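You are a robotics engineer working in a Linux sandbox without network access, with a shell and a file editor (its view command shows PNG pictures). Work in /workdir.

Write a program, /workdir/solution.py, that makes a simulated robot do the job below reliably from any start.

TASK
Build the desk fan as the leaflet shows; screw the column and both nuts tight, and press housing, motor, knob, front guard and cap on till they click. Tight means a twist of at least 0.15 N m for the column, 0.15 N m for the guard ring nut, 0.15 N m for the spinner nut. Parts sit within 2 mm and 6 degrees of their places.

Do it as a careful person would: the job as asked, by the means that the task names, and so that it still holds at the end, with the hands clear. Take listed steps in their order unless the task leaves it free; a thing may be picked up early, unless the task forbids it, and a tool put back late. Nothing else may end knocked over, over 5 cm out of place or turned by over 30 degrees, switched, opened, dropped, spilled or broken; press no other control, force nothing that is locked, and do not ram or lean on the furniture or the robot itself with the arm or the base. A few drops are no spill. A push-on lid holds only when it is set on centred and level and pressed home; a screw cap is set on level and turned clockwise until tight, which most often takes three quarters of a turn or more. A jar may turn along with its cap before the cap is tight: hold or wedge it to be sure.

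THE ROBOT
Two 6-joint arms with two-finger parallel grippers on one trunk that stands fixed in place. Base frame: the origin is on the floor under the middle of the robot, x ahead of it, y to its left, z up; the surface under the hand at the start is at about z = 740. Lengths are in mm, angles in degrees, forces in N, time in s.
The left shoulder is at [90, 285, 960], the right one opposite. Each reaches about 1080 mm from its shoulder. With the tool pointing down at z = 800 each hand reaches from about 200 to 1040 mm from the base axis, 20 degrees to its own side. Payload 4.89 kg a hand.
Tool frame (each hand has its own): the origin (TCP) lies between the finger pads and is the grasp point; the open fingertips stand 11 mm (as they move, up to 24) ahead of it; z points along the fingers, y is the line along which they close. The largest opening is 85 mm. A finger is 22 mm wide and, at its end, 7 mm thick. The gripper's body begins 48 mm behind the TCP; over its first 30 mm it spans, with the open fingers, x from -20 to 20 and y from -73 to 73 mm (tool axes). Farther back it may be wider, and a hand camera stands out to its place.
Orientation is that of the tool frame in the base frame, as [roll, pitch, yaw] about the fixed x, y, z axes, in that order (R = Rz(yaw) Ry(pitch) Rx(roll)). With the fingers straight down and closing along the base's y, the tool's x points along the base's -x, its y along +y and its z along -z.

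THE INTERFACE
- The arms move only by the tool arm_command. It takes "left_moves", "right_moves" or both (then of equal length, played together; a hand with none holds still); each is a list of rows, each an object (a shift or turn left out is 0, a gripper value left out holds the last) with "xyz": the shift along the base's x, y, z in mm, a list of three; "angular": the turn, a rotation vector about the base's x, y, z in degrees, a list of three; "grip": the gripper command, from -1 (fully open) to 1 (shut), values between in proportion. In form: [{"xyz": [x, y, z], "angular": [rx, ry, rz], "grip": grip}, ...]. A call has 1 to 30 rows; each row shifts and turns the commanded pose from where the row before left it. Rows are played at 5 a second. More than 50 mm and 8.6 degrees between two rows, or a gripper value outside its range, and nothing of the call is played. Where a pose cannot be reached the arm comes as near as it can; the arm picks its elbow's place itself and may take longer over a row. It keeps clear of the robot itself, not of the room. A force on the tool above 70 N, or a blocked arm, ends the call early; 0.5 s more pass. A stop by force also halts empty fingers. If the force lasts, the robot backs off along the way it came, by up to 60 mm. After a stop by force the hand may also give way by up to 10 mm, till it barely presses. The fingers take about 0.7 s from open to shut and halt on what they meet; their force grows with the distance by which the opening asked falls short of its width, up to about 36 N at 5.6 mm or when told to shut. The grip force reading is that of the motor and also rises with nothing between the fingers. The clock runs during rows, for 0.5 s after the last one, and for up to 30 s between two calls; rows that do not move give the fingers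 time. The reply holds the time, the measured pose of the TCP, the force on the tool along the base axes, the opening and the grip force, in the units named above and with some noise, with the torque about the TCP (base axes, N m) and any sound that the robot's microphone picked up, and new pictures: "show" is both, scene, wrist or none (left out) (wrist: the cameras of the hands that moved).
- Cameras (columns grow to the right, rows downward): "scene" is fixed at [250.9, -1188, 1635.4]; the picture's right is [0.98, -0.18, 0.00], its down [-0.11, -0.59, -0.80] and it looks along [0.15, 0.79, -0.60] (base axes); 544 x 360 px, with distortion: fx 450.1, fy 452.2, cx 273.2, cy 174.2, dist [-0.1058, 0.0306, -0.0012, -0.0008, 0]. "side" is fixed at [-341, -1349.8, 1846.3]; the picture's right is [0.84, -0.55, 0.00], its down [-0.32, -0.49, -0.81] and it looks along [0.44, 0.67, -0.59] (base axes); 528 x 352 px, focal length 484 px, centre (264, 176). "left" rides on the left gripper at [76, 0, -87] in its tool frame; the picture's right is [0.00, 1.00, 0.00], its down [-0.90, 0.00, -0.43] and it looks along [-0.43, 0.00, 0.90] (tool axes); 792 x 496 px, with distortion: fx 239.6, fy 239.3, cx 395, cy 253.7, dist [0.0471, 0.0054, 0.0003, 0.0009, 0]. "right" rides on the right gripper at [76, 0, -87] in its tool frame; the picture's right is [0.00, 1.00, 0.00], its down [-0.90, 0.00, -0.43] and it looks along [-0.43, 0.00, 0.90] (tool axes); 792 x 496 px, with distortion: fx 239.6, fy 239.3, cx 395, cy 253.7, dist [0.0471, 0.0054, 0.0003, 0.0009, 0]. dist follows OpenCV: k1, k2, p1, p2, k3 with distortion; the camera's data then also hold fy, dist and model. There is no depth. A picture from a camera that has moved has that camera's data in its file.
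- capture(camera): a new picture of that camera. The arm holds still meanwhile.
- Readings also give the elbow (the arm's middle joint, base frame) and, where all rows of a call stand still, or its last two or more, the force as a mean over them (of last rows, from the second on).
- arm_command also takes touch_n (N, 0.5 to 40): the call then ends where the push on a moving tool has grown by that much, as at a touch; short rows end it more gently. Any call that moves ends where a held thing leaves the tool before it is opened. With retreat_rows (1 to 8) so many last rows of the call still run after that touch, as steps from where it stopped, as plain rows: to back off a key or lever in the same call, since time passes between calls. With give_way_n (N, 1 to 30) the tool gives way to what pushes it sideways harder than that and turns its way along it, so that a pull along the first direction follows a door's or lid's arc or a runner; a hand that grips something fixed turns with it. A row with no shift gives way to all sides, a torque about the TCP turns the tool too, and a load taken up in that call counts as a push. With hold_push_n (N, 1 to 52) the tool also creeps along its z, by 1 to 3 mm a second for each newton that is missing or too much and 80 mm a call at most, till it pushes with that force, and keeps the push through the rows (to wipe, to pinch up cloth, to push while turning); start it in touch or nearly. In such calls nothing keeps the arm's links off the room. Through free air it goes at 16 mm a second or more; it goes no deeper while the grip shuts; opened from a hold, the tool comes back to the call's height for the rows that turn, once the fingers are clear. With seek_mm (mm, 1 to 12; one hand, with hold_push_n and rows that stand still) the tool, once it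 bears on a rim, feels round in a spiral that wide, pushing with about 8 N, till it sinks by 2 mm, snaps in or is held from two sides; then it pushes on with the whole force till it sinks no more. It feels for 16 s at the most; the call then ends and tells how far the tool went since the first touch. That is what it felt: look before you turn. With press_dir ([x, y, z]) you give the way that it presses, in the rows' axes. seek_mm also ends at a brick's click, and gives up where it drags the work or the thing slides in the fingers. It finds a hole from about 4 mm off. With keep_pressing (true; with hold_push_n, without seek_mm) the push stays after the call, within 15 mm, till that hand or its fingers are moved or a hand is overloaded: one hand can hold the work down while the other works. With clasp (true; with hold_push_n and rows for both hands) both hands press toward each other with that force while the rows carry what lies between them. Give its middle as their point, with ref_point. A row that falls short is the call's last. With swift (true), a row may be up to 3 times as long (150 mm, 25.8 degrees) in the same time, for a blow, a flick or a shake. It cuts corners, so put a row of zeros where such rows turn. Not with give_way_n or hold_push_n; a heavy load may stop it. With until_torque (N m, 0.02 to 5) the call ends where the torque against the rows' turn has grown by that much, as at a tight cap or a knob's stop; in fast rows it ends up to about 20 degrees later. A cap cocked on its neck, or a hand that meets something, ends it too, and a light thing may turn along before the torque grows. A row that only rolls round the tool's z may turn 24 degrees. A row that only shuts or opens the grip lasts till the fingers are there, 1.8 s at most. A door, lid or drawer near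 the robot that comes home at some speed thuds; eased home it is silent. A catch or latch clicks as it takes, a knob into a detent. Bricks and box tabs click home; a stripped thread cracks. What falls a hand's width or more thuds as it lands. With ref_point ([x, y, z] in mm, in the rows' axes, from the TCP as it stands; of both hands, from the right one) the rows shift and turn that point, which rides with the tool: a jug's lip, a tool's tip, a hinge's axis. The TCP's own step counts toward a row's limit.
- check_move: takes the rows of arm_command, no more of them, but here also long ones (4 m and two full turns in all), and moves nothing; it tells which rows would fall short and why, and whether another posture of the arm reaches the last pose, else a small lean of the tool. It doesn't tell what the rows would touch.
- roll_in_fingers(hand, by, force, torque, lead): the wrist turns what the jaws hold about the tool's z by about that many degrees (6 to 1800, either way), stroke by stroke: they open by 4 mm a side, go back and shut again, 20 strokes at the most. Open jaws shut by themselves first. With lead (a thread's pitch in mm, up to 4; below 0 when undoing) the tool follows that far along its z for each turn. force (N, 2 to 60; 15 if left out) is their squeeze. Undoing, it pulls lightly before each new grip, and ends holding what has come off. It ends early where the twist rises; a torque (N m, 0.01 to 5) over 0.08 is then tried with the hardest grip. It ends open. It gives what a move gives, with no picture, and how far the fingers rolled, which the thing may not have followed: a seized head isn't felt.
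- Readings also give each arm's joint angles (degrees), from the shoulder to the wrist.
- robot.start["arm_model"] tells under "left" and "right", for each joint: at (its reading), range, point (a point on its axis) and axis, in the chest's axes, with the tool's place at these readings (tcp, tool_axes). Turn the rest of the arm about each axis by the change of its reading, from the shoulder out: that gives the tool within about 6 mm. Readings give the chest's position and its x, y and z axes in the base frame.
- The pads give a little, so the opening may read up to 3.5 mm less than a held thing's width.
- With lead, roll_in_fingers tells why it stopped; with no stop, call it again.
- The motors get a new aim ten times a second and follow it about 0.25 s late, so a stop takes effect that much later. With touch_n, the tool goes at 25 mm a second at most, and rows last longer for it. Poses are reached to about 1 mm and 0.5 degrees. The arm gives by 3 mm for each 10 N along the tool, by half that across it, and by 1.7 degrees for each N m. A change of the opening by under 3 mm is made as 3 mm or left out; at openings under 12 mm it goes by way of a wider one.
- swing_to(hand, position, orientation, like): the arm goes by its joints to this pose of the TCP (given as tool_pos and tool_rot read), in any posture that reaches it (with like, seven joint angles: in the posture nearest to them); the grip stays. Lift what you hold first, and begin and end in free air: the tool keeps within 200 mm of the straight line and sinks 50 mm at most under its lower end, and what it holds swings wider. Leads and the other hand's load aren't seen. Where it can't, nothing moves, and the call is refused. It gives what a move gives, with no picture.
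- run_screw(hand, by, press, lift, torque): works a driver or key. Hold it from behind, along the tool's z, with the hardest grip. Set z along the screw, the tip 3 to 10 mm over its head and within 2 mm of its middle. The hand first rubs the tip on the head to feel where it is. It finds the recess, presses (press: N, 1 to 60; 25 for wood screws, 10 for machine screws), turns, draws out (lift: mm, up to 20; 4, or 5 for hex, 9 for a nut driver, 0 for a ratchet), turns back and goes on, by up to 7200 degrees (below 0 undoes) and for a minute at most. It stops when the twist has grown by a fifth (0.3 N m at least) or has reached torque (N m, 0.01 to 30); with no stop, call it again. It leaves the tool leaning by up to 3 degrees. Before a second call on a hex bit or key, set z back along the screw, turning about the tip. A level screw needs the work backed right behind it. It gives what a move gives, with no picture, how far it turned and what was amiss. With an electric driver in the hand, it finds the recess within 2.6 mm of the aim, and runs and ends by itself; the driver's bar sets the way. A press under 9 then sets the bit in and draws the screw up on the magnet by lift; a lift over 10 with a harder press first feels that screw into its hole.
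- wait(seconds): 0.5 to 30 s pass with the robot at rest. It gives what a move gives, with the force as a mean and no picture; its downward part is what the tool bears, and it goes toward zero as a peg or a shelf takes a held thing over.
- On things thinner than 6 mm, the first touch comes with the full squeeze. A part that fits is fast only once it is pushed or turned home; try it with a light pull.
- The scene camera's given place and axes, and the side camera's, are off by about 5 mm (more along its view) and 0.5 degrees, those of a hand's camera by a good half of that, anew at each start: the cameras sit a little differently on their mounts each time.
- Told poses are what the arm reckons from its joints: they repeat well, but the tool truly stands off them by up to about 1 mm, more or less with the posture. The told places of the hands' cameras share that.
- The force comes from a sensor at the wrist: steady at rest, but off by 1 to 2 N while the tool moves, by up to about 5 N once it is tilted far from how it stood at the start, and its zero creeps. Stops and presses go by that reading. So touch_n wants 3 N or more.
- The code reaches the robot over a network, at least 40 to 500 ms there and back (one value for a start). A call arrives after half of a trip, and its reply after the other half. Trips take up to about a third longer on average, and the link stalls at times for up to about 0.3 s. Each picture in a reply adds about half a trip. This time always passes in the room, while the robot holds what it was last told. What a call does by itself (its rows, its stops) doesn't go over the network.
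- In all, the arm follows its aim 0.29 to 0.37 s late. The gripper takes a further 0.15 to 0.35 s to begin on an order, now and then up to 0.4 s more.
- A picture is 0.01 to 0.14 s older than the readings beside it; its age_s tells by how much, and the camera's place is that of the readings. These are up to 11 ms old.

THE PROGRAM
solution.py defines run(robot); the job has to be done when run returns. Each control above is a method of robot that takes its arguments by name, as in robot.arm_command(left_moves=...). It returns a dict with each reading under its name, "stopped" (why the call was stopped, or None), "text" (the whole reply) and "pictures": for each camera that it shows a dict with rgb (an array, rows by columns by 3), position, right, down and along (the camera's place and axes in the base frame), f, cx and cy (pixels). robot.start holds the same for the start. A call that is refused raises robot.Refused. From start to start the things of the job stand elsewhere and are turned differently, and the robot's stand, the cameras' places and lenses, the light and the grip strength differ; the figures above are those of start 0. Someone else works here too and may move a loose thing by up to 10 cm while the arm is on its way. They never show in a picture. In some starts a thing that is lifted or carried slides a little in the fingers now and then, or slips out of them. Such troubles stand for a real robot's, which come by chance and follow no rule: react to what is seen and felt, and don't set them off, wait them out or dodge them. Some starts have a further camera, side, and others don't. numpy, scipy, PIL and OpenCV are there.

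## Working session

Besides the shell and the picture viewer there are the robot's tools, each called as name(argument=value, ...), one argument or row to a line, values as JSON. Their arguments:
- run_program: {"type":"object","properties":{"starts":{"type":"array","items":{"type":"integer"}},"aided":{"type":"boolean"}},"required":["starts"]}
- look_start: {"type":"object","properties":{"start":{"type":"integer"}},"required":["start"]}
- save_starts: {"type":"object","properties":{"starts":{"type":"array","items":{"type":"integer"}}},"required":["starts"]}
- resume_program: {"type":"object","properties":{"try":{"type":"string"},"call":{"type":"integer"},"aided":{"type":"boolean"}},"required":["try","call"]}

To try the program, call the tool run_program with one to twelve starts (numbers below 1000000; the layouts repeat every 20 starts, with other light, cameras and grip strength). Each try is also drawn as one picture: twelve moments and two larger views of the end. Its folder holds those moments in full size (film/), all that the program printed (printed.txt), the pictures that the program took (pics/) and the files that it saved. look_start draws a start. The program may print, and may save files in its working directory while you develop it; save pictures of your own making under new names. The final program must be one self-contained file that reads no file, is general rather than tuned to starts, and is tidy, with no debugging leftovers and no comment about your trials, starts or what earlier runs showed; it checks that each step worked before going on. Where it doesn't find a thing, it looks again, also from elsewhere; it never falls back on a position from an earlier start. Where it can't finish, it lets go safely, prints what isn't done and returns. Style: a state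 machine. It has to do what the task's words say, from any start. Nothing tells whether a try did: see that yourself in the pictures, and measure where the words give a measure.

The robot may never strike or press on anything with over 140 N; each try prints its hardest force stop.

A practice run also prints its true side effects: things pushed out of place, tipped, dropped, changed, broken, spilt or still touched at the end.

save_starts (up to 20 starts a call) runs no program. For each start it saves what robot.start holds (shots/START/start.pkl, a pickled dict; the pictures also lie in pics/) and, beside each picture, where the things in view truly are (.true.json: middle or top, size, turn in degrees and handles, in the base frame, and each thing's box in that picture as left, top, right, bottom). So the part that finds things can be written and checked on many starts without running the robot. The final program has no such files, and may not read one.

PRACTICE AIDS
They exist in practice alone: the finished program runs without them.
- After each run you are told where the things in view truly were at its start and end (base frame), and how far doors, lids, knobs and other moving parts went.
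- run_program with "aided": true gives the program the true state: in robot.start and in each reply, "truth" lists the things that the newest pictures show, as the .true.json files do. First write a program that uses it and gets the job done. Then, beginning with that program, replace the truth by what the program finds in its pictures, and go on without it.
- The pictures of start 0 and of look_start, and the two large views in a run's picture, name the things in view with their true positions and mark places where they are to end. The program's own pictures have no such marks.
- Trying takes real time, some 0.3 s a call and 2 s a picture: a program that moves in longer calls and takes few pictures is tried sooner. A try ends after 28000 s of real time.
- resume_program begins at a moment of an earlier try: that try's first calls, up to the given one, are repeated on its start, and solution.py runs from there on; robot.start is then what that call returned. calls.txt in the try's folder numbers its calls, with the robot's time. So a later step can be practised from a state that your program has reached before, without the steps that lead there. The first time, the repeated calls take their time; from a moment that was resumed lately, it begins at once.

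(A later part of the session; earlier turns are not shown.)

```bash
cd /workdir; wc -l src/*.py dev/*.py; cat dev/build.sh; cat src/a_geometry.py src/b_parts.py
```

```text
   104 src/a_geometry.py
   342 src/b_parts.py
   454 src/c_vision.py
   220 src/c_whereabouts.py
   200 src/d_arm.py
   330 src/e_plan.py
   490 src/f_job.py
    19 dev/c.py
    57 dev/cam.py
     6 dev/cs.py
    19 dev/e1.py
    10 dev/e10.py
     7 dev/e11.py
     6 dev/e12.py
    12 dev/e13.py
    11 dev/e14.py
     9 dev/e15.py
    12 dev/e16.py
    26 dev/e2.py
    30 dev/e3.py
    32 dev/e4.py
    20 dev/e5.py
    29 dev/e6.py
    27 dev/e7.py
    28 dev/e8.py
    10 dev/e9.py
     9 dev/ed.py
    28 dev/fp.py
     9 dev/fv.py
    40 dev/h_drops.py
    15 dev/hs.py
     8 dev/ih.py
    23 dev/kd.py
    65 dev/kin.py
    19 dev/lay.py
    32 dev/lib0.py
    38 dev/lib1.py
    48 dev/lib2.py
     8 dev/lt.py
    44 dev/m2.py
    22 dev/meas.py
     8 dev/mos.py
    46 dev/off.py
     7 dev/p.py
    29 dev/pl.py
    31 dev/rb.py
    35 dev/rl.py
    22 dev/s1.py
    22 dev/sheet.py
    20 dev/sl.py
    18 dev/slides.py
    20 dev/t.py
    89 dev/z_debug.py
  3265 total
#!/bin/bash
# build.sh [final | state.pkl]
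cd /workdir; cat src/[a-y]_*.py > solution.py
if [ "$1" != final ]; then
  python3 - "$1" <<'P' >> solution.py
import re,sys
s=open('/workdir/src/f_job.py').read(); s=s[s.index('# -- states'):]
print('_STATES=',re.findall(r'def (\w+)\(self\):',s)); print('_RESUME=',repr(sys.argv[1] and '/workdir/'+sys.argv[1]))
P
  cat dev/z_debug.py >> solution.py
fi
python3 -m py_compile solution.py
"""Builds the desk fan of the leaflet with two arms and their hand cameras.

Lengths are in mm, angles in degrees, forces in N; places are in the base frame.
A part's own frame has its origin in the middle of its foot and z up, as it sits in the fan.
"""
from copy import copy
from dataclasses import dataclass, replace
from functools import lru_cache
from itertools import islice, product

import cv2
import numpy as np
from scipy.ndimage import maximum_filter1d
from scipy.spatial.transform import Rotation

TABLE = 740.0
UP = np.array([0.0, 0.0, 1.0])
FINGERS_DOWN = np.diag([-1.0, 1.0, -1.0])
CAMERA_IN_TOOL = np.array([76.0, 0.0, -87.0])
FULL_GAP = 85.0
SIDES = ("left", "right")


# ---------------------------------------------------------------- geometry

def turn(vector):
    """Rotation matrix of a rotation vector in degrees."""
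    return cv2.Rodrigues(np.radians(np.asarray(vector, float)))[0]


def turn_z(angle):
    return turn([0.0, 0.0, angle])


def rotation_vector(matrix):
    return Rotation.from_matrix(matrix).as_rotvec(degrees=True)


def wrap(angle, period=360.0):
    return (angle + period / 2) % period - period / 2


def length(vector):
    return float(np.linalg.norm(vector))


def unit(vector):
    return vector / (np.linalg.norm(vector, axis=-1, keepdims=True) + 1e-9)


def angle_between(first, second):
    """Of unit vectors."""
    return np.degrees(np.arccos(np.clip((first * second).sum(-1), -1, 1)))


def tip_ahead(gap):
    """How far the fingertips stand ahead of the TCP at this opening."""
    return float(np.interp(gap, [0, 9, 16, 28, 45, 56, 70, 85],
                           [24.1, 24.6, 24.8, 24.1, 22.3, 19.9, 16.6, 11.1]))


@dataclass(frozen=True)
class Pose:
    """A place and the axes there; or a row of many."""
    at: np.ndarray
    axes: np.ndarray

    def __matmul__(self, other):
        return Pose(self.place(other.at), self.axes @ other.axes)

    def __getitem__(self, chosen):
        return Pose(self.at[chosen], self.axes[chosen])

    def place(self, points):
        return np.asarray(points, float) @ self.axes.T + self.at

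    def place_each(self, points):
        """The points as each pose of a row places them."""
        return points @ self.axes.swapaxes(-1, -2) + self.at[..., None, :]

    def local(self, points):
        return (np.asarray(points, float) - self.at) @ self.axes

    def inverse(self):
        return Pose(-self.at @ self.axes, self.axes.T)

    def shifted(self, shift):
        return Pose(self.at + shift, self.axes)

    def raised(self, height):
        return self.shifted(height * UP)

    def spun(self, angle):
        return Pose(self.at, turn_z(angle) @ self.axes)


def upright(x, y, z, yaw=0.0):
    return Pose(np.array([x, y, z], float), turn_z(yaw))


def row_of(poses):
    return Pose(np.array([pose.at for pose in poses]), np.array([pose.axes for pose in poses]))


# ---------------------------------------------------------------- the parts

# An outline's points lie on a plain edge, on the ridge of a thin wall, or on the top or the foot
# of an outer wall. A top is used where its wall faces away from the camera, a foot where it faces it.
# A line along a round wall shows only where the wall turns away.
EDGE, RIDGE, TOP, FOOT, WALL = range(5)


@dataclass(frozen=True)
class Outline:
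    """Points with tangents (anticlockwise from above) along the lines that a part shows."""
    points: np.ndarray
    tangents: np.ndarray
    roles: np.ndarray

    def __add__(self, other):
        return Outline(np.vstack([self.points, other.points]),
                       np.vstack([self.tangents, other.tangents]),
                       np.concatenate([self.roles, other.roles]))

    def placed(self, pose):
        return Outline(pose.place(self.points), self.tangents @ pose.axes.T, self.roles)

    def only(self, chosen):
        return Outline(self.points[chosen], self.tangents[chosen], self.roles[chosen])


def circle(radius, z, role=EDGE, y=0.0, count=None):
    angles = np.linspace(0, 2 * np.pi, count or int(np.clip(2.6 * radius, 12, 90)), endpoint=False)
    cos, sin = np.cos(angles), np.sin(angles)
    return Outline(np.c_[radius * cos, y + radius * sin, np.full_like(cos, z)],
                   np.c_[-sin, cos, 0 * cos], np.full(len(cos), role))


def line(start, end, role=EDGE):
    start, end = np.array(start, float), np.array(end, float)
    span = length(end - start)
    steps = np.linspace(2, span - 2, int(np.clip(span / 2.2, 3, 16)))
    tangent = (end - start) / span
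    return Outline(start + steps[:, None] * tangent, np.tile(tangent, (len(steps), 1)),
                   np.full(len(steps), role))


def rectangle(size_x, size_y, z, role=EDGE):
    corners = [(i * size_x / 2, j * size_y / 2, z) for i, j in ((1, 1), (-1, 1), (-1, -1), (1, -1))]
    return joined(line(corners[k - 1], corners[k], role) for k in range(4))


def drum(radius, low, high):
    return circle(radius, high, TOP) + circle(radius, low, FOOT)


def box(size_x, size_y, high):
    return rectangle(size_x, size_y, high, TOP) + rectangle(size_x, size_y, 0, FOOT)


def joined(outlines):
    first, *rest = outlines
    return sum(rest, first)


@dataclass(frozen=True)
class Block:
    """An upright box (half sizes a, b), cylinder (radius) or ring (and inner) between two heights."""
    low: float
    high: float
    radius: float = 0.0
    inner: float = 0.0
    a: float = 0.0
    b: float = 0.0
    x: float = 0.0
    y: float = 0.0
    solid: bool = True      # else it is the room that spokes or blades take up

    def distance(self, points):
        x, y = np.abs(points[..., 0] - self.x) - self.a, np.abs(points[..., 1] - self.y) - self.b
        across = np.hypot(np.maximum(x, 0), np.maximum(y, 0)) + np.minimum(np.maximum(x, y), 0)
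        across = np.maximum(across - self.radius, self.inner - across if self.inner else -np.inf)
        along = np.maximum(points[..., 2] - self.high, self.low - points[..., 2])
        return np.hypot(np.maximum(across, 0), np.maximum(along, 0)) + np.minimum(np.maximum(across, along), 0)

    def points(self):
        """Points round the block, and across it where it is wide."""
        if self.radius:
            flat = np.vstack([circle(radius, 0, count=24 if radius > 35 else 12).points
                              for radius in np.arange(self.radius, self.inner, -22)])
        else:
            flat = np.array(list(product((-self.a, 0, self.a), (-self.b, 0, self.b), (0,))))
        levels = np.linspace(self.low, self.high, 2 + int((self.high - self.low) // 25))
        return np.vstack([flat + (self.x, self.y, z) for z in levels])

    def lines(self):
        """Its edges, and lines along a round wall."""
        if self.radius:
            rims = [circle(radius, z) for radius in {self.radius, self.inner} - {0} for z in (self.low, self.high)]
            feet, role = circle(self.radius, self.low, count=24).points, WALL
        else:
            rims = [rectangle(2 * self.a, 2 * self.b, z) for z in (self.low, self.high)]
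            feet, role = np.array(list(product((-self.a, self.a), (-self.b, self.b), (self.low,)))), EDGE
        return joined(rims + [line(foot, (*foot[:2], self.high), role) for foot in feet if self.high - self.low > 5])

    def grown(self, by):
        return replace(self, low=self.low - by, high=self.high + by, radius=self.radius and self.radius + by,
                       inner=self.inner and self.inner - by, a=self.a and self.a + by, b=self.b and self.b + by)

    def placed(self, pose):
        """The block at an upright pose that is turned by a multiple of 90 degrees."""
        a, b, _ = np.abs(pose.axes @ (self.a, self.b, 0))
        x, y, z = pose.at
        return replace(self, low=self.low + z, high=self.high + z, a=a, b=b, x=x, y=y)


def cage(low, high, radius, inner=0.0):
    return Block(low, high, radius, inner, solid=False)


@dataclass(frozen=True)
class Grip:
    """Fingers from above that close along the part's y, their tips centred on a point of it."""
    width: float
    tips: tuple


@dataclass(frozen=True)
class Stance:
    """One way in which a part rests on the table, and how it looks then (in its own frame)."""
    rest: Pose
    outline: Outline
    filled: np.ndarray      # points that show the part's colour
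    empty: np.ndarray       # points that do not
    period: float           # the turn after which it looks the same; 0 if it is round


@dataclass(eq=False)
class Kind:
    name: str
    colour: str
    blocks: list
    outline: Outline
    filled: Outline
    empty: Outline
    grip: Grip = None       # by which it is fitted
    period: float = 0.0
    holes: tuple = ()       # outlines of their mouths
    reversible: bool = False
    clarity: float = 0.26   # the strength of its edges in a picture

    def __post_init__(self):
        self.hull = np.vstack([block.points() for block in self.blocks])
        self.height = max(block.high for block in self.blocks)
        self.reach = np.linalg.norm(self.hull[:, :2], axis=1).max()
        self.centre = self.height / 2 * UP
        self.girth = np.hypot(self.reach, self.height / 2)
        self.tumbles = self.reach < 31          # whether it can rest on its side
        self.stances = [Stance(upright(0, 0, 0), self.outline, self.filled.points, self.empty.points, self.period)]
        if self.tumbles and not self.period and self.height > self.reach:
            self.stances.append(self.lying_round())

    def distance(self, points, solid=False):
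        return np.min([block.distance(points) for block in self.blocks if block.solid or not solid], axis=0)

    def resting(self, up):
        """Its pose on the level z = 0, with its centre over the origin and this way of its own up."""
        about = np.cross(up, UP)
        axes = turn(angle_between(up, UP) * (unit(about) if length(about) > 1e-6 else np.array([0, 1, 0])))
        return Pose(-axes @ self.centre * (1, 1, 0) - (self.hull @ up).min() * UP, axes)

    def lying_round(self):
        """On its side, with its own -x up."""
        body = self.blocks[0]
        sides = [line((0, s * b.radius, b.low), (0, s * b.radius, b.high))
                 for b in self.blocks for s in (-1, 1) if b.high - b.low > 6]
        ends = [circle(body.radius, z) for z in (body.low, body.high)]
        ends = [end.only(end.points[:, 0] < -0.4 * body.radius) for end in ends]
        filled = [(-0.8 * body.radius, y * body.radius, z) for y in (-0.5, 0, 0.5)
                  for z in np.linspace(3, body.high - 3, 6)]
        filled += [(-0.8 * b.radius, 0, z) for b in self.blocks[1:] if b.radius > 5
                   for z in np.linspace(b.low + 4, b.high - 2, 6)]
        empty = [(0, s * (b.radius + 5), z) for b in self.blocks for s in (-1, 1)
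                 for z in np.linspace(b.low + 3, b.high - 1, 4)]
        empty += [(0, y, z) for y in (-5, 0, 5) for z in (-7, self.height + 6)]
        return Stance(self.resting(np.array([-1.0, 0, 0])), joined(sides + ends), np.array(filled), np.array(empty), 360)


WEIGHT = Kind("ballast weight", "grey", [Block(0, 22, a=8, b=28)],
              box(16, 56, 22), rectangle(8, 48, 22), rectangle(30, 70, 22), Grip(56, (-3, 0, 13)), 180,
              reversible=True, clarity=0.28)
SWITCH = Kind("speed switch", "black", [Block(0, 22, a=10, b=10), Block(22, 39, 3)],
              box(20, 20, 21) + circle(2.5, 39, TOP), rectangle(15, 15, 22), rectangle(36, 36, 22),
              Grip(20, (3, 0, 13.5)), 90, clarity=0.165)
BATTERY = Kind("battery pack", "blue", [Block(0, 22, a=10, b=17)],
               box(20, 34, 21), rectangle(14, 28, 22), rectangle(32, 46, 22), Grip(34, (8, 0, 14.5)), 180,
               reversible=True, clarity=0.21)
COVER = Kind("base cover", "beige", [Block(0, 20, 62), Block(20, 30, 18.5)],
             circle(62, 19.5, TOP) + circle(10.25, 30) + circle(4, 20, y=-36, count=30),
             circle(52, 20) + circle(26, 20), circle(68, 20) + circle(6, 30) + circle(2, 20, y=-36, count=50),
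             Grip(37, (0, 0, 22)), 360, (circle(10.25, 30), circle(4, 20, y=-36, count=30)), clarity=0.3)
KNOB = Kind("speed knob", "teal", [Block(0, 15, 11)],
            drum(11, 0, 14.5), circle(7, 15), circle(16, 15), Grip(22, (0, 0, 3)), holes=(circle(3.2, 0),))
COLUMN = Kind("column", "teal", [Block(0, 55, 14), Block(55, 66, 8)],
              drum(14, 0, 55), circle(11, 55) + circle(5, 66), circle(20, 55), Grip(28, (0, 0, 36)),
              holes=(circle(4, 0),))
HOUSING = Kind("motor housing", "beige",
               [Block(0, 17, 15.5), cage(17, 34, 15.5), Block(34, 43, 20), Block(43, 46, 28), Block(46, 60, 18, 14.3)],
               drum(28, 43, 46) + circle(14.3, 60), circle(24, 46), circle(34, 46), Grip(36, (0, 0, 48)),
               holes=(circle(8, 0),), clarity=0.22)
MOTOR = Kind("motor", "brown", [Block(0, 36, 14), Block(36, 76, 2.5)],
             drum(13.4, 0, 36), circle(10, 36), circle(20, 36), Grip(28, (0, 0, 28.5)), clarity=0.16)
REAR_GUARD = Kind("rear guard", "beige",
                  [Block(0, 3, 31, 18.6), Block(30, 40, 74, 70.5), cage(0, 12, 50, 31), cage(4, 29, 74, 50)],
                  circle(74, 34, TOP) + circle(31, 3) + circle(18.6, 3),
                  circle(70.5, 40) + circle(25, 3), circle(81, 34) + circle(11, 3), Grip(7, (0, 70.5, 31)))
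RING_NUT = Kind("guard ring nut", "teal", [Block(0, 13, 24.5, 18.2)], drum(24.2, 0, 13) + circle(18.2, 13),
                circle(21.3, 13), circle(30, 13) + circle(9, 13) + circle(11, 13), Grip(49, (0, 0, 3)), reversible=True,
                clarity=0.3)
PROPELLER = Kind("propeller", "teal", [cage(0, 14, 58), Block(0, 24, 16)],
                 circle(15.5, 24, TOP) + circle(3, 24), circle(10, 24) + circle(38, 7), circle(66, 7),
                 Grip(32, (0, 0, 16)), holes=(circle(3, 24),), clarity=0.2)
SPINNER = Kind("spinner nut", "beige", [Block(0, 14.5, 13), Block(14.5, 18, 9)],
               drum(13, 0, 14), circle(8, 18), circle(18, 18), Grip(26, (0, 0, 3)), holes=(circle(3.2, 0),),
               clarity=0.3)
FRONT_GUARD = Kind("front guard", "beige", [Block(0, 11, 75, 70), cage(11, 42, 75), Block(42, 54, 19)],
                   drum(74.75, 0, 11) + circle(19, 54, TOP), circle(72.5, 11) + circle(14, 54) + circle(8, 54),
                   circle(81, 11), Grip(38, (0, 0, 45)), clarity=0.18)
CAP = Kind("hub cap", "teal", [Block(0, 13, 22)],
           drum(21.9, 0, 11.5), circle(17, 13) + circle(8, 13), circle(27, 13), Grip(44, (0, 0, 3)),
           holes=(circle(19.3, 0),))
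STRANGER = Kind("thing of another job", "yellow", [Block(0, 50, 32)], circle(25, 30), circle(15, 30), circle(35, 30))


@dataclass(frozen=True)
class Step:
    """One part's way into the fan. Heights are those of the part's foot above the table."""
    kind: Kind
    fixing: str             # "lay", "click" or "screw"
    entry: float            # above this it can touch nothing
    start: float            # where it rests before it is pressed or turned
    home: float
    radius: float = 0.0     # of a seat beside the fan's axis
    bearing: float = 0.0

    def seat(self, height):
        return upright(0, 0, height, self.bearing) @ upright(self.radius, 0, 0)


STEPS = [
    Step(WEIGHT, "lay", 13, 4, 4, 32, 0),
    Step(WEIGHT, "lay", 13, 4, 4, 32, 180),
    Step(SWITCH, "lay", 13, 4, 4, 36, -90),
    Step(BATTERY, "lay", 13, 4, 4, 33, 90),
    Step(COVER, "lay", 44, 14, 14),
    Step(KNOB, "click", 43, 35.5, 34, 36, -90),
    Step(COLUMN, "screw", 58, 47.3, 44),
    Step(HOUSING, "click", 110, 100.5, 99),
    Step(MOTOR, "click", 159, 133, 132),
    Step(REAR_GUARD, "lay", 170, 144, 144),
    Step(RING_NUT, "screw", 170, 157, 147),
    Step(PROPELLER, "lay", 208, 172, 172),
    Step(SPINNER, "screw", 208, 202, 196),
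    Step(FRONT_GUARD, "click", 186, 179.2, 178),
    Step(CAP, "click", 232, 224.3, 223.4),
]


def fan_after(count):
    """The fan as one part, when so many steps are done."""
    done = STEPS[:count]
    blocks = [Block(0, 12, 62), Block(12, 19.5, 62, 54.7), Block(12, 43, 10), Block(43, 58, 4)]
    blocks += [block.placed(step.seat(step.home)) for step in done for block in step.kind.blocks]
    post = circle(3.5, 58, TOP)
    if count < 5:
        pockets = [rectangle(2 * s.kind.blocks[0].a + 4.2, 2 * s.kind.blocks[0].b + 4.2, 12.2, RIDGE).placed(s.seat(0))
                   for s in STEPS[count:4]]
        tops = [s.kind.outline.only(s.kind.outline.roles == TOP).placed(s.seat(s.home)) for s in done]
        outline = joined([circle(62, 14, TOP), circle(54.7, 19.5), post] + pockets + tops)
        return Kind("fan", "beige", blocks, outline, circle(58, 19) + circle(14, 6), circle(68, 14), period=360)
    lid, bore, guard = circle(62, 33.5, TOP, count=60), circle(10.25, 44), circle(74, 178, TOP, count=60)
    motor, shaft = circle(13.4, 168, TOP), circle(2.5, 208, TOP)
    outline = [lid + bore + post + circle(2.5, 43, TOP, -36, 30),
               lid + bore + post + circle(11, 48.5, TOP, -36),
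               lid + circle(14, 99, TOP),
               lid + circle(14.3, 159),
               lid + motor + shaft,
               guard + motor + shaft,
               guard + circle(24.2, 160, TOP) + motor + shaft,
               guard + circle(15.5, 196, TOP) + shaft,
               guard + circle(13, 210, TOP),
               circle(74.75, 189, TOP) + circle(19, 232, TOP),
               circle(74.75, 189, TOP) + circle(21.9, 235, TOP)][count - 5]
    if count < 7:
        empty = circle(68, 34) + circle(2, 38, y=-36, count=60)
        return Kind("fan", "beige", blocks, outline, circle(54, 34), empty, period=360)
    if count < 10:
        return Kind("fan", "beige", blocks, outline, circle(54, 34), circle(68, 34))
    top, seat = done[-1].kind, done[-1].seat(done[-1].home)
    return Kind("fan", top.colour, blocks, outline, top.filled.placed(seat), top.empty.placed(seat))


@dataclass(eq=False)
class Thing:
    """A part at the place where it was last seen."""
    kind: Kind
    pose: Pose
    score: float = 0.0
    studied: bool = False   # whether it was seen from all round

    @property
    def centre(self):
        return self.pose.place(self.kind.centre)

    @property
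    def middle(self):
        """The point of the table under its centre."""
        return self.centre * (1, 1, 0) + TABLE * UP

    @property
    def tilt(self):
        return angle_between(self.pose.axes[:, 2], UP)

    @property
    def yaw(self):
        return np.degrees(np.arctan2(*self.pose.axes[1::-1, 0]))

    @property
    def stands(self):
        """Whether it is upright on the table."""
        return self.tilt < 1 and abs(self.pose.at[2] - TABLE) < 1

    def hull(self):
        return self.pose.place(self.kind.hull)

    def distance(self, points):
        return self.kind.distance(self.pose.local(points))

    def overlaps(self, other):
        """Whether the two would have to lie in one place."""
        if length(self.middle - other.middle) > 160:
            return False
        hulls = [cv2.convexHull(thing.hull()[:, :2].astype(np.float32)) for thing in (self, other)]
        return cv2.intersectConvexConvex(*hulls)[0] > 0.3 * min(map(cv2.contourArea, hulls))
```

```bash
cd /workdir; cat src/c_vision.py
```

```text
# ---------------------------------------------------------------- seeing

def ramp(values, zero, one):
    return np.clip((values - zero) / (one - zero), 0, 1)


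class Eye:
    """A hand camera: the error of its mount, and the colour in which it shows the table."""

    def __init__(self):
        self.mount = np.zeros(6)
        self.grey = np.full(3, 110.0)

    def learn_grey(self, views, points):
        """Takes the table's colour from points that lie mostly on bare table."""
        samples = []
        for view in views:
            pixels = view.project(points)
            samples.append(view.sample(pixels)[view.shows(pixels)])
        self.grey = np.median(np.vstack(samples), axis=0)


class View:
    """One picture of a hand camera."""

    def __init__(self, eye, picture, tool, gap, held=None):
        self.eye, self.tool, self.gap, self.held = eye, tool, gap, held
        self.image = cv2.GaussianBlur(picture["rgb"].astype(np.float32), (0, 0), 0.6)
        u, _, v = np.linalg.svd(np.array([picture[k] for k in ("right", "down", "along")], float))
        self.told = Pose(np.array(picture["position"], float), (u @ v).T)
        self.focus = np.array([picture["f"], picture.get("fy", picture["f"])])
        self.centre = np.array([picture["cx"], picture["cy"]])
        self.lens = picture.get("dist", [0.0] * 5)
        self.masks = {}

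    def with_load(self):
        """The same view, with the held part not blanked out."""
        view = copy(self)
        view.held, view.masks = None, {}
        return view

    def camera(self):
        return self.told @ Pose(self.eye.mount[:3], turn(self.eye.mount[3:]))

    def project(self, points):
        local = self.camera().local(points)
        depth = np.maximum(local[..., 2], 1.0)
        x, y = np.clip(local[..., 0] / depth, -4, 4), np.clip(local[..., 1] / depth, -4, 4)
        k1, k2, p1, p2, k3 = self.lens
        square = x * x + y * y
        gain = 1 + square * (k1 + square * (k2 + square * k3))
        bent = np.stack([x * gain + 2 * p1 * x * y + p2 * (square + 2 * x * x),
                         y * gain + 2 * p2 * x * y + p1 * (square + 2 * y * y)], -1)
        return bent * self.focus + self.centre

    def free_mask(self):
        """1 where the picture shows neither the fingers nor what they hold."""
        key = self.eye.mount.round(1).tobytes()
        if key not in self.masks:
            mask = np.zeros(self.image.shape[:2], np.uint8)
            mask[3:400, 3:-3] = 1
            tip, inner = tip_ahead(self.gap), self.gap / 2
            hulls = []
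            for s in (-1, 1):
                hulls.append(list(product((-12.5, 12), (s * (inner - 1), s * (inner + 14)), (tip + 1.5, tip - 45))))
                hulls.append(list(product((-15, 15), (s * inner, s * (inner + 33)), (tip - 30,)))
                             + list(product((-21, 21), (s * min(inner, 12), s * 80), (-55,))))
            if self.held is not None:
                hulls.append(self.held)
            for hull in hulls:
                corners = np.clip(self.project(self.tool.place(hull)), -5000, 5000).astype(np.int32)
                cv2.fillConvexPoly(mask, cv2.convexHull(corners), 0)
            self.masks[key] = cv2.erode(mask, np.ones((5, 5), np.uint8))
        return self.masks[key]

    def sample(self, pixels, source=None, how=cv2.INTER_LINEAR):
        source = self.image if source is None else source
        grid = pixels.reshape(len(pixels), -1, 2).astype(np.float32)
        return cv2.remap(source, grid, None, how).reshape(pixels.shape[:-1] + source.shape[2:])

    def shows(self, pixels):
        return self.sample(pixels, self.free_mask(), cv2.INTER_NEAREST) > 0

    def tones(self, pixels):
        """Logarithm of the colour, with the table's as zero."""
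        return np.log((self.sample(pixels) + 8) / (self.eye.grey + 8).astype(np.float32))

    def snap(self, outline, reach):
        """Where the outline's points truly show, across the outline and within reach pixels.

        Gives which points show, their pixels, their normals and their contrast.
        """
        pixels = self.project(outline.points)
        along = self.project(outline.points + 0.5 * outline.tangents) - pixels
        along /= np.linalg.norm(along, axis=1, keepdims=True) + 1e-9
        normals = along[:, ::-1] * (1, -1)
        offsets = np.arange(-reach - 1.5, reach + 1.51, 0.25)
        track = pixels[:, None] + normals[:, None] * offsets[:, None]
        sight = self.camera().at - outline.points
        facing = (np.cross(outline.tangents, UP) * sight).sum(1) / np.linalg.norm(sight, axis=1)
        seen = (self.shows(track[:, [0, -1]]).all(1)
                & (outline.roles != np.where(facing > 0.02, TOP, FOOT)))
        profile = sum(self.sample(track + k * along[:, None], how=cv2.INTER_CUBIC) for k in (-1, 0, 1))
        profile /= 3 * self.eye.grey
        edge = np.linalg.norm(profile[:, 8:-4] - profile[:, 4:-8], axis=-1)
        light = profile.sum(-1)
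        ridge = np.maximum(light[:, 6:-6] - (light[:, :-12] + light[:, 12:]) / 2, 0) / 2
        response = np.where(outline.roles[:, None] == RIDGE, ridge, edge)
        offsets = offsets[6:-6]
        peaks = np.zeros_like(response)
        inner = response[:, 1:-1]
        peaks[:, 1:-1] = inner * ((inner >= response[:, :-2]) & (inner > response[:, 2:]))
        best = np.argmax(peaks * np.exp(-0.5 * (offsets / reach) ** 2), axis=1).clip(1, len(offsets) - 2)
        rows = np.arange(len(best))
        before, top, after = (response[rows, best + k] for k in (-1, 0, 1))
        offset = offsets[best] + 0.125 * np.clip((before - after) / (before - 2 * top + after - 1e-9), -1, 1)
        return seen, pixels + normals * offset[:, None], normals, peaks[rows, best]


def colour_of(tones, name):
    """How far each pixel has the named colour, from 0 to 1."""
    red, green, blue = np.moveaxis(tones, -1, 0)
    light, greenish, bluish = (red + green + blue) / 3, green - red, blue - green
    if name == "teal":
        return ramp(greenish, 0.12, 0.35) * ramp(bluish, -0.25, -0.15) * ramp(bluish, 0.3, 0.2)
    if name == "blue":
        return ramp(bluish, 0.2, 0.45)
    if name == "black":
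        return ramp(light, -0.1, -0.55) * ramp(np.abs(greenish) + np.abs(bluish), 0.35, 0.2)
    if name == "yellow":
        return ramp(red - blue, 0.7, 0.9)
    warm = ramp(red - blue, 0.05, 0.17) * ramp(red - blue, 0.9, 0.7)
    if name == "beige":
        return np.maximum(warm, ramp(light, 0.35, 0.55) * ramp(np.abs(greenish), 0.25, 0.15))
    if name == "brown":
        return ramp(red - blue, 0.02, 0.12) * ramp(red - blue, 0.9, 0.7)
    return ramp(np.abs(greenish) + np.abs(bluish), 0.25, 0.12)


def edges_of(tones):
    """Edge strength times the cosine and the sine of twice the edge's direction."""
    smooth = cv2.GaussianBlur(tones, (0, 0), 0.7)
    dx, dy = cv2.Sobel(smooth, -1, 1, 0, scale=1 / 8), cv2.Sobel(smooth, -1, 0, 1, scale=1 / 8)
    xx, yy, xy = (np.einsum("ijk,ijk->ij", a, b) for a, b in ((dx, dx), (dy, dy), (dx, dy)))
    strength = np.sqrt(xx + yy + 1e-8)
    crest = np.maximum(strength - cv2.GaussianBlur(strength, (0, 0), 1.8), 0)
    scale = crest / (crest + 0.015) / strength ** 2
    return (xx - yy) * scale, 2 * xy * scale


class Map:
    """Several views laid over each other on level planes, to search a stretch of the table."""

    SPARSE = 4              # only every so many cells are projected

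    def __init__(self, views, low, high, cell):
        self.views, self.cell = views, cell
        counts = np.ceil(np.subtract(high, low) / cell / self.SPARSE).astype(int) * self.SPARSE
        self.grid = np.stack(np.meshgrid(*(low[k] + cell * np.arange(counts[k]) for k in (0, 1))), -1)
        self.layers = {}

    def warped(self, z):
        """For each view its tones on the plane z, and how much each of its cells counts."""
        size = self.grid.shape[1::-1]
        sparse = cv2.resize(self.grid, None, fx=1 / self.SPARSE, fy=1 / self.SPARSE, interpolation=cv2.INTER_AREA)
        points = np.dstack([sparse, np.full(sparse.shape[:2], z)])
        for view in self.views:
            offset = view.camera().at - points
            steepness = offset[..., 2] ** 2 / (offset ** 2).sum(-1)
            pixels = cv2.resize(view.project(points).astype(np.float32), size)
            weight = view.shows(pixels) * cv2.resize(ramp(steepness, 0.3, 0.9).astype(np.float32) ** 2, size)
            if weight.any():
                x, y, wide, high = cv2.boundingRect((weight > 0).astype(np.uint8))
                window = np.s_[y:y + high, x:x + wide]
                yield window, view.tones(pixels[window]), weight[window]

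    def layer(self, z, name):
        """The mean tones, a colour, or the edges (by twice their direction) on the plane z."""
        if (z, "tones") not in self.layers:
            total = np.full(self.grid.shape[:2], 1e-3, np.float32)
            sums = np.zeros(self.grid.shape[:2] + (5,), np.float32)
            for window, tones, weight in self.warped(z):
                weight = cv2.erode(weight, np.ones((5, 5), np.uint8), borderValue=0)
                sums[window] += np.dstack([tones, *edges_of(tones)]) * weight[..., None]
                total[window] += weight
            mean = sums / total[..., None]
            self.layers.update({(z, "tones"): mean[..., :3], (z, "known"): total > 0.05,
                                (z, "cos"): mean[..., 3].copy(), (z, "sin"): mean[..., 4].copy(),
                                (z, "edge"): np.hypot(mean[..., 3], mean[..., 4])})
        if (z, name) not in self.layers:
            self.layers[z, name] = colour_of(self.layers[z, "tones"], name).astype(np.float32)
        return self.layers[z, name]

    def mean(self, name, points, cells, factors=None):
        """For each cell, the mean of a layer over the points when they are centred there."""
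        factors = np.ones(len(points)) if factors is None else factors
        offsets = np.round(points[:, :2] / self.cell).astype(int) @ (1, self.grid.shape[1])
        levels = np.round(points[:, 2] / 4) * 4
        return sum(factors[levels == z].astype(np.float32)
                   @ self.layer(z, name).take(offsets[levels == z, None] + cells, mode="clip")
                   for z in np.unique(levels)) / len(points)

    def colour_match(self, kind, stance, poses, cells):
        filled, empty = (np.vstack([pose.place(points)[k % len(poses)::len(poses)] for k, pose in enumerate(poses)])
                         for points in (stance.filled, stance.empty))
        match = self.mean(kind.colour, filled, cells)
        return match if kind.colour == "grey" else match - self.mean(kind.colour, empty, cells)

    def edge_match(self, outline, cells):
        """How well edges run along the outline on both of its sides."""
        twice = 2 * np.arctan2(outline.tangents[:, 1], outline.tangents[:, 0])
        side = np.cross(outline.tangents, UP)
        side = np.sign((side * (outline.points - outline.points.mean(0))).sum(1)) * (side @ (0.8, 0.6, 0)) > 0
        halves = [-(self.mean("cos", outline.points[half], cells, np.cos(twice[half]))
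                    + self.mean("sin", outline.points[half], cells, np.sin(twice[half]))) for half in (side, ~side)]
        return np.sqrt(np.maximum(halves, 0).prod(0))

    def candidates(self, kind, stance, allowed, count=4):
        """The most likely places of a part in one stance, among the allowed cells."""
        outline = stance.outline.only(stance.outline.roles != FOOT)
        span = np.linalg.norm(stance.rest.place(outline.points)[:, :2], axis=1).max()
        turns = max(1, int(stance.period / np.clip(np.degrees(1.6 * self.cell / span), 4, 10)))
        poses = [upright(0, 0, TABLE, yaw) @ stance.rest for yaw in np.arange(turns) * stance.period / turns]
        cells = np.flatnonzero(allowed)
        if turns > 1:
            spread = np.vstack([pose.place(outline.points)[k::turns] for k, pose in enumerate(poses)])
            rough = self.colour_match(kind, stance, poses, cells) * self.mean("edge", spread, cells)
            cells = cells[np.argsort(-rough)[:200000 // turns]]
        scores = np.array([np.maximum(self.colour_match(kind, stance, [pose], cells), 0)
                           * self.edge_match(outline.placed(pose), cells) for pose in poses])
        spots, best, found = self.grid.reshape(-1, 2)[cells], scores.max(0), []
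        while len(found) < count and best.max(initial=0) > 0.03:
            k = np.argmax(best)
            found.append(Thing(kind, poses[np.argmax(scores[:, k])].shifted([*spots[k], 0]), float(best[k])))
            best = best * (np.linalg.norm(spots - spots[k], axis=1) > max(0.6 * span, 14))
        return found


@dataclass
class Room:
    """The table's front edge, the walls beside and behind it, and the leaflet's easel."""
    front: float
    left: float
    easel: Pose             # middle of its foot; x points under it, y along the foot
    easel_half: float
    strangers: list         # things that are not of this job

    DEPTH = 660.0
    WIDTH = 1230.0          # another job's things lie beyond

    @classmethod
    def seen_in(cls, views):
        chart = Map(views, (130, -700), (1150, 850), 2.5)
        tones, known = chart.layer(TABLE, "tones"), chart.layer(TABLE, "known")
        xs, ys = chart.grid[0, :, 0], chart.grid[:, 0, 1]

        def step(profile):
            return np.convolve(profile, [1, 1, 1, 1, 0, -1, -1, -1, -1], "same") / 4

        band = np.abs(ys) < 380
        greenness = np.median((2 * tones[..., 1] - tones[..., 0] - tones[..., 2])[band], axis=0)
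        covered = cv2.erode(known[band].all(0).astype(np.uint8), np.ones(9, np.uint8)).ravel() > 0
        fall = -step(greenness) * covered * (xs < 650)
        front = xs[np.argmax(fall)] if fall.max() > 0.1 else xs[covered][0]

        band = (xs > front + 40) & (xs < front + 350)
        blueness = np.median((2 * tones[..., 2] - tones[..., 0])[:, band], axis=1)
        covered = cv2.erode((known[:, band].mean(1) > 0.6).astype(np.uint8), np.ones(9, np.uint8)).ravel() > 0
        left = ys[np.argmax(step(blueness) * covered * (ys > 520))]

        light = cv2.GaussianBlur(tones.mean(-1), (0, 0), 0.7)
        rise = np.zeros_like(light)
        rise[:, 2:-2] = (light[:, 4:] - light[:, :-4]) * known[:, 4:] * known[:, :-4]
        feet = np.nonzero((xs > front + 330) & (xs < front + 520))[0]
        rows, best = np.arange(len(ys)), None
        for slant in np.arange(-12, 12.1, 0.5):
            lean = np.round(-np.tan(np.radians(slant)) * ys / chart.cell).astype(int)
            along = rise[rows[:, None], np.clip(feet + lean[:, None], 0, len(xs) - 1)]
            scores = np.percentile(along[(ys > -130) & (ys < 170)], 30, axis=0)
            if best is None or scores.max() > best[0]:
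                best = scores.max(), slant, xs[feet[np.argmax(scores)]], along[:, np.argmax(scores)]
        score, slant, foot, along = best
        width = int(420 / chart.cell)
        middle = ys[np.argmax(np.convolve(np.minimum(along, score), np.ones(width), "same"))]
        easel = upright(foot - np.tan(np.radians(slant)) * middle, middle, TABLE, slant)

        _, _, stats, middles = cv2.connectedComponentsWithStats((chart.layer(TABLE + 28, "yellow") > 0.5).astype(np.uint8))
        spots = chart.grid[0, 0] + chart.cell * middles[1:][stats[1:, cv2.CC_STAT_AREA] > 8]
        room = cls(front, left, easel, 220.0, [])
        room.strangers = [Thing(STRANGER, upright(*spot, TABLE)) for spot in spots if room.holds(spot)]
        return room

    def chart(self, views):
        return Map(views, (self.front - 90, self.left - self.WIDTH - 40), (self.front + self.DEPTH, self.left + 30), 2.0)

    def easel_distance(self, points):
        x, y, z = np.moveaxis(self.easel.local(points), -1, 0)
        return np.max([0.5 * z - 0.866 * x, np.abs(y) - self.easel_half, z - 268], axis=0)

    def distance(self, points):
        """Distance from the walls and the easel."""
        walls = np.minimum(self.left - points[..., 1], self.front + self.DEPTH - points[..., 0])
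        return np.minimum(walls, self.easel_distance(points))

    def holds(self, points, margin=0.0):
        """Whether points lie on the open table top."""
        flat = np.concatenate([points[..., :2], np.full(points.shape[:-1] + (1,), TABLE)], -1)
        return ((self.distance(flat) > margin) & (flat[..., 0] > self.front + margin)
                & (flat[..., 1] > self.left - self.WIDTH + margin))


class Relief:
    """The height of whatever stands on the table, cell by cell."""

    CELL = 3.0
    CORNER = np.array([100.0, -950.0])
    SHAPE = (580, 390)

    def __init__(self, room, things):
        self.heights = np.full(self.SHAPE, TABLE, np.float32)
        shapes = [(thing.pose.place(block.points()), block, thing.tilt) for thing in things for block in thing.kind.blocks]
        if room:
            corners = [[(x, y, min(1.73 * foot + 9, 268)) for x in (foot, 200) for y in (-room.easel_half, room.easel_half)]
                       for foot in range(0, 160, 5)]
            shapes += [(room.easel.place(points), None, 0) for points in corners]
        for points, block, tilt in sorted(shapes, key=lambda shape: shape[0][:, 2].max()):
            cells, top = self.cells(points), float(points[:, 2].max())
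            if block and block.inner and tilt < 10:
                radius, width = (block.radius + block.inner) / 2 / self.CELL, (block.radius - block.inner) / self.CELL
                cv2.circle(self.heights, cells.mean(0).round().astype(int).tolist(), round(radius), top, max(round(width), 1))
            else:
                cv2.fillConvexPoly(self.heights, cv2.convexHull(cells), top)

    def cells(self, points):
        return np.clip(np.rint((points[..., :2] - self.CORNER) / self.CELL), 0, np.array(self.SHAPE[::-1]) - 1).astype(np.int32)

    def under(self, points, within=0.0):
        """The greatest height within a distance of each point."""
        size = 2 * round(within / self.CELL) + 1
        cells = self.cells(points)
        return cv2.dilate(self.heights, cv2.getStructuringElement(cv2.MORPH_ELLIPSE, (size, size)))[cells[..., 1], cells[..., 0]]

    def headroom(self, paths, balls, margin):
        """For each point of each path the least height at which the balls round that point pass over all."""
        sizes = 8 * np.ceil(balls[0, :, 3] / 8)
        return np.max([(self.under(paths[:, :, None] + balls[:, sizes == size, :2], size + margin)
                        - balls[:, sizes == size, 2] + balls[0, sizes == size, 3]).max(-1)
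                       for size in np.unique(sizes)], axis=0) + margin


def find_parts(chart, room, kinds, others=(), near=None):
    """The places of these parts that together fit the chart best; None for a part not found."""
    allowed = room.holds(chart.grid, 5.0) & chart.layer(TABLE, "known")
    if near is not None:
        allowed &= np.linalg.norm(chart.grid - near[:2], axis=-1) < 110
    options = {}
    for kind in set(kinds):
        things = [thing for stance in kind.stances for thing in chart.candidates(kind, stance, allowed)]
        options[kind] = sorted((thing for thing in things if not any(map(thing.overlaps, [*others, *room.strangers]))),
                               key=lambda thing: -thing.score)

    def worth(thing):
        return np.log(thing.score if thing else 0.03)

    best = [-np.inf, None]

    def choose(chosen, total):
        rest = kinds[len(chosen):]
        if total + sum(worth(next(iter(options[kind]), None)) for kind in rest) <= best[0]:
            return
        if not rest:
            best[:] = total, chosen
            return
        for thing in [*options[rest[0]], None]:
            if thing is None or not any(thing.overlaps(other) for other in chosen if other):
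                choose(chosen + [thing], total + worth(thing))

    choose([], 0.0)
    return best[1]


@dataclass
class Fit:
    pose: Pose
    support: float          # the share of the outline in sight that lies on an edge
    in_sight: float         # the share of the outline that is in sight


def fit_outline(views, outline, pose, reaches=(5, 3, 1.5), eye=None, starts=None):
    """Shifts and turns a pose on the level till the outline lies on the pictures' edges.

    The outline's size may give a little. With eye, the mount of that camera is corrected too;
    starts then tells where each view shows the outline.
    """
    middle = outline.points.mean(0)
    give = 0.005 + 0.4 / np.abs(outline.points - middle)[:, :2].max()
    doubt = np.array([20, 20, 5, 1e-4, 3, 3, 7, 0.35, 0.35, 0.35] if eye else [20, 20, 5, give])
    change = np.r_[np.zeros(4), eye.mount if eye else []]

    def moved(values):
        if eye:
            eye.mount = values[4:]
        return pose.shifted([*values[:2], 0]).spun(values[2])

    def grown(points, values):
        return points + values[3] * (points - middle)

    def misfit(values):
        now = moved(values)
        return np.concatenate([((view.project(now.place(grown(points, values))) - pixels) * normals).sum(1)
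                               for view, points, pixels, normals, _ in marks])

    for reach in reaches:
        marks = []
        sized = Outline(grown(outline.points, change), outline.tangents, outline.roles)
        for view, start in zip(views, starts or [moved(change)] * len(views)):
            seen, *found = view.snap(sized.placed(start), reach)
            marks.append([view, outline.points[seen]] + [values[seen] for values in found])
        starts = None
        contrast = np.concatenate([mark[4] for mark in marks])
        for _ in range(5):
            errors = misfit(change)
            slopes = np.array([(misfit(change + step) - errors) / 0.001 for step in 0.001 * np.eye(len(change))])
            weights = ramp(contrast, 0.02, 0.15) / (1 + (errors / (0.35 * reach)) ** 2)
            change = change - np.linalg.solve((slopes * weights) @ slopes.T + np.diag(doubt ** -2.0),
                                              (slopes * weights) @ errors + change / doubt ** 2)
    on_edge = (np.abs(misfit(change)) < 1.0) & (contrast > 0.05)
    return Fit(moved(change), on_edge.sum() / max(len(on_edge), 10),
               len(on_edge) / len(views) / (outline.roles != FOOT).sum())


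def colour_share(view, thing, marks):
    """How much of the thing's colour the picture shows at these marks of the thing."""
    pixels = view.project(thing.pose.place(marks.points))
    seen = view.shows(pixels)
    return colour_of(view.tones(pixels), thing.kind.colour)[seen].sum() / max(seen.sum(), 1)


def locate(view, thing, within=14.0):
    """An upright thing as a close picture shows it near the place where it is expected, or None."""
    kind, margin = thing.kind, thing.kind.reach + within + 16
    chart = Map([view], thing.middle[:2] - margin, thing.middle[:2] + margin, 1.5)
    near = np.linalg.norm(chart.grid - thing.middle[:2], axis=-1) < within
    best = None
    for guess in [thing] + chart.candidates(kind, kind.stances[0], near, 1):
        fit = fit_outline([view], kind.outline, guess.pose)
        found = Thing(kind, fit.pose)
        filled, empty = (colour_share(view, found, marks) for marks in (kind.filled, kind.empty))
        found.score = fit.support + filled - empty * (kind.colour != "grey")
        if fit.support > 0.45 and fit.in_sight > 0.2 and filled > 0.3 and (not best or found.score > best.score + 0.05):
            best = found
    return best
```

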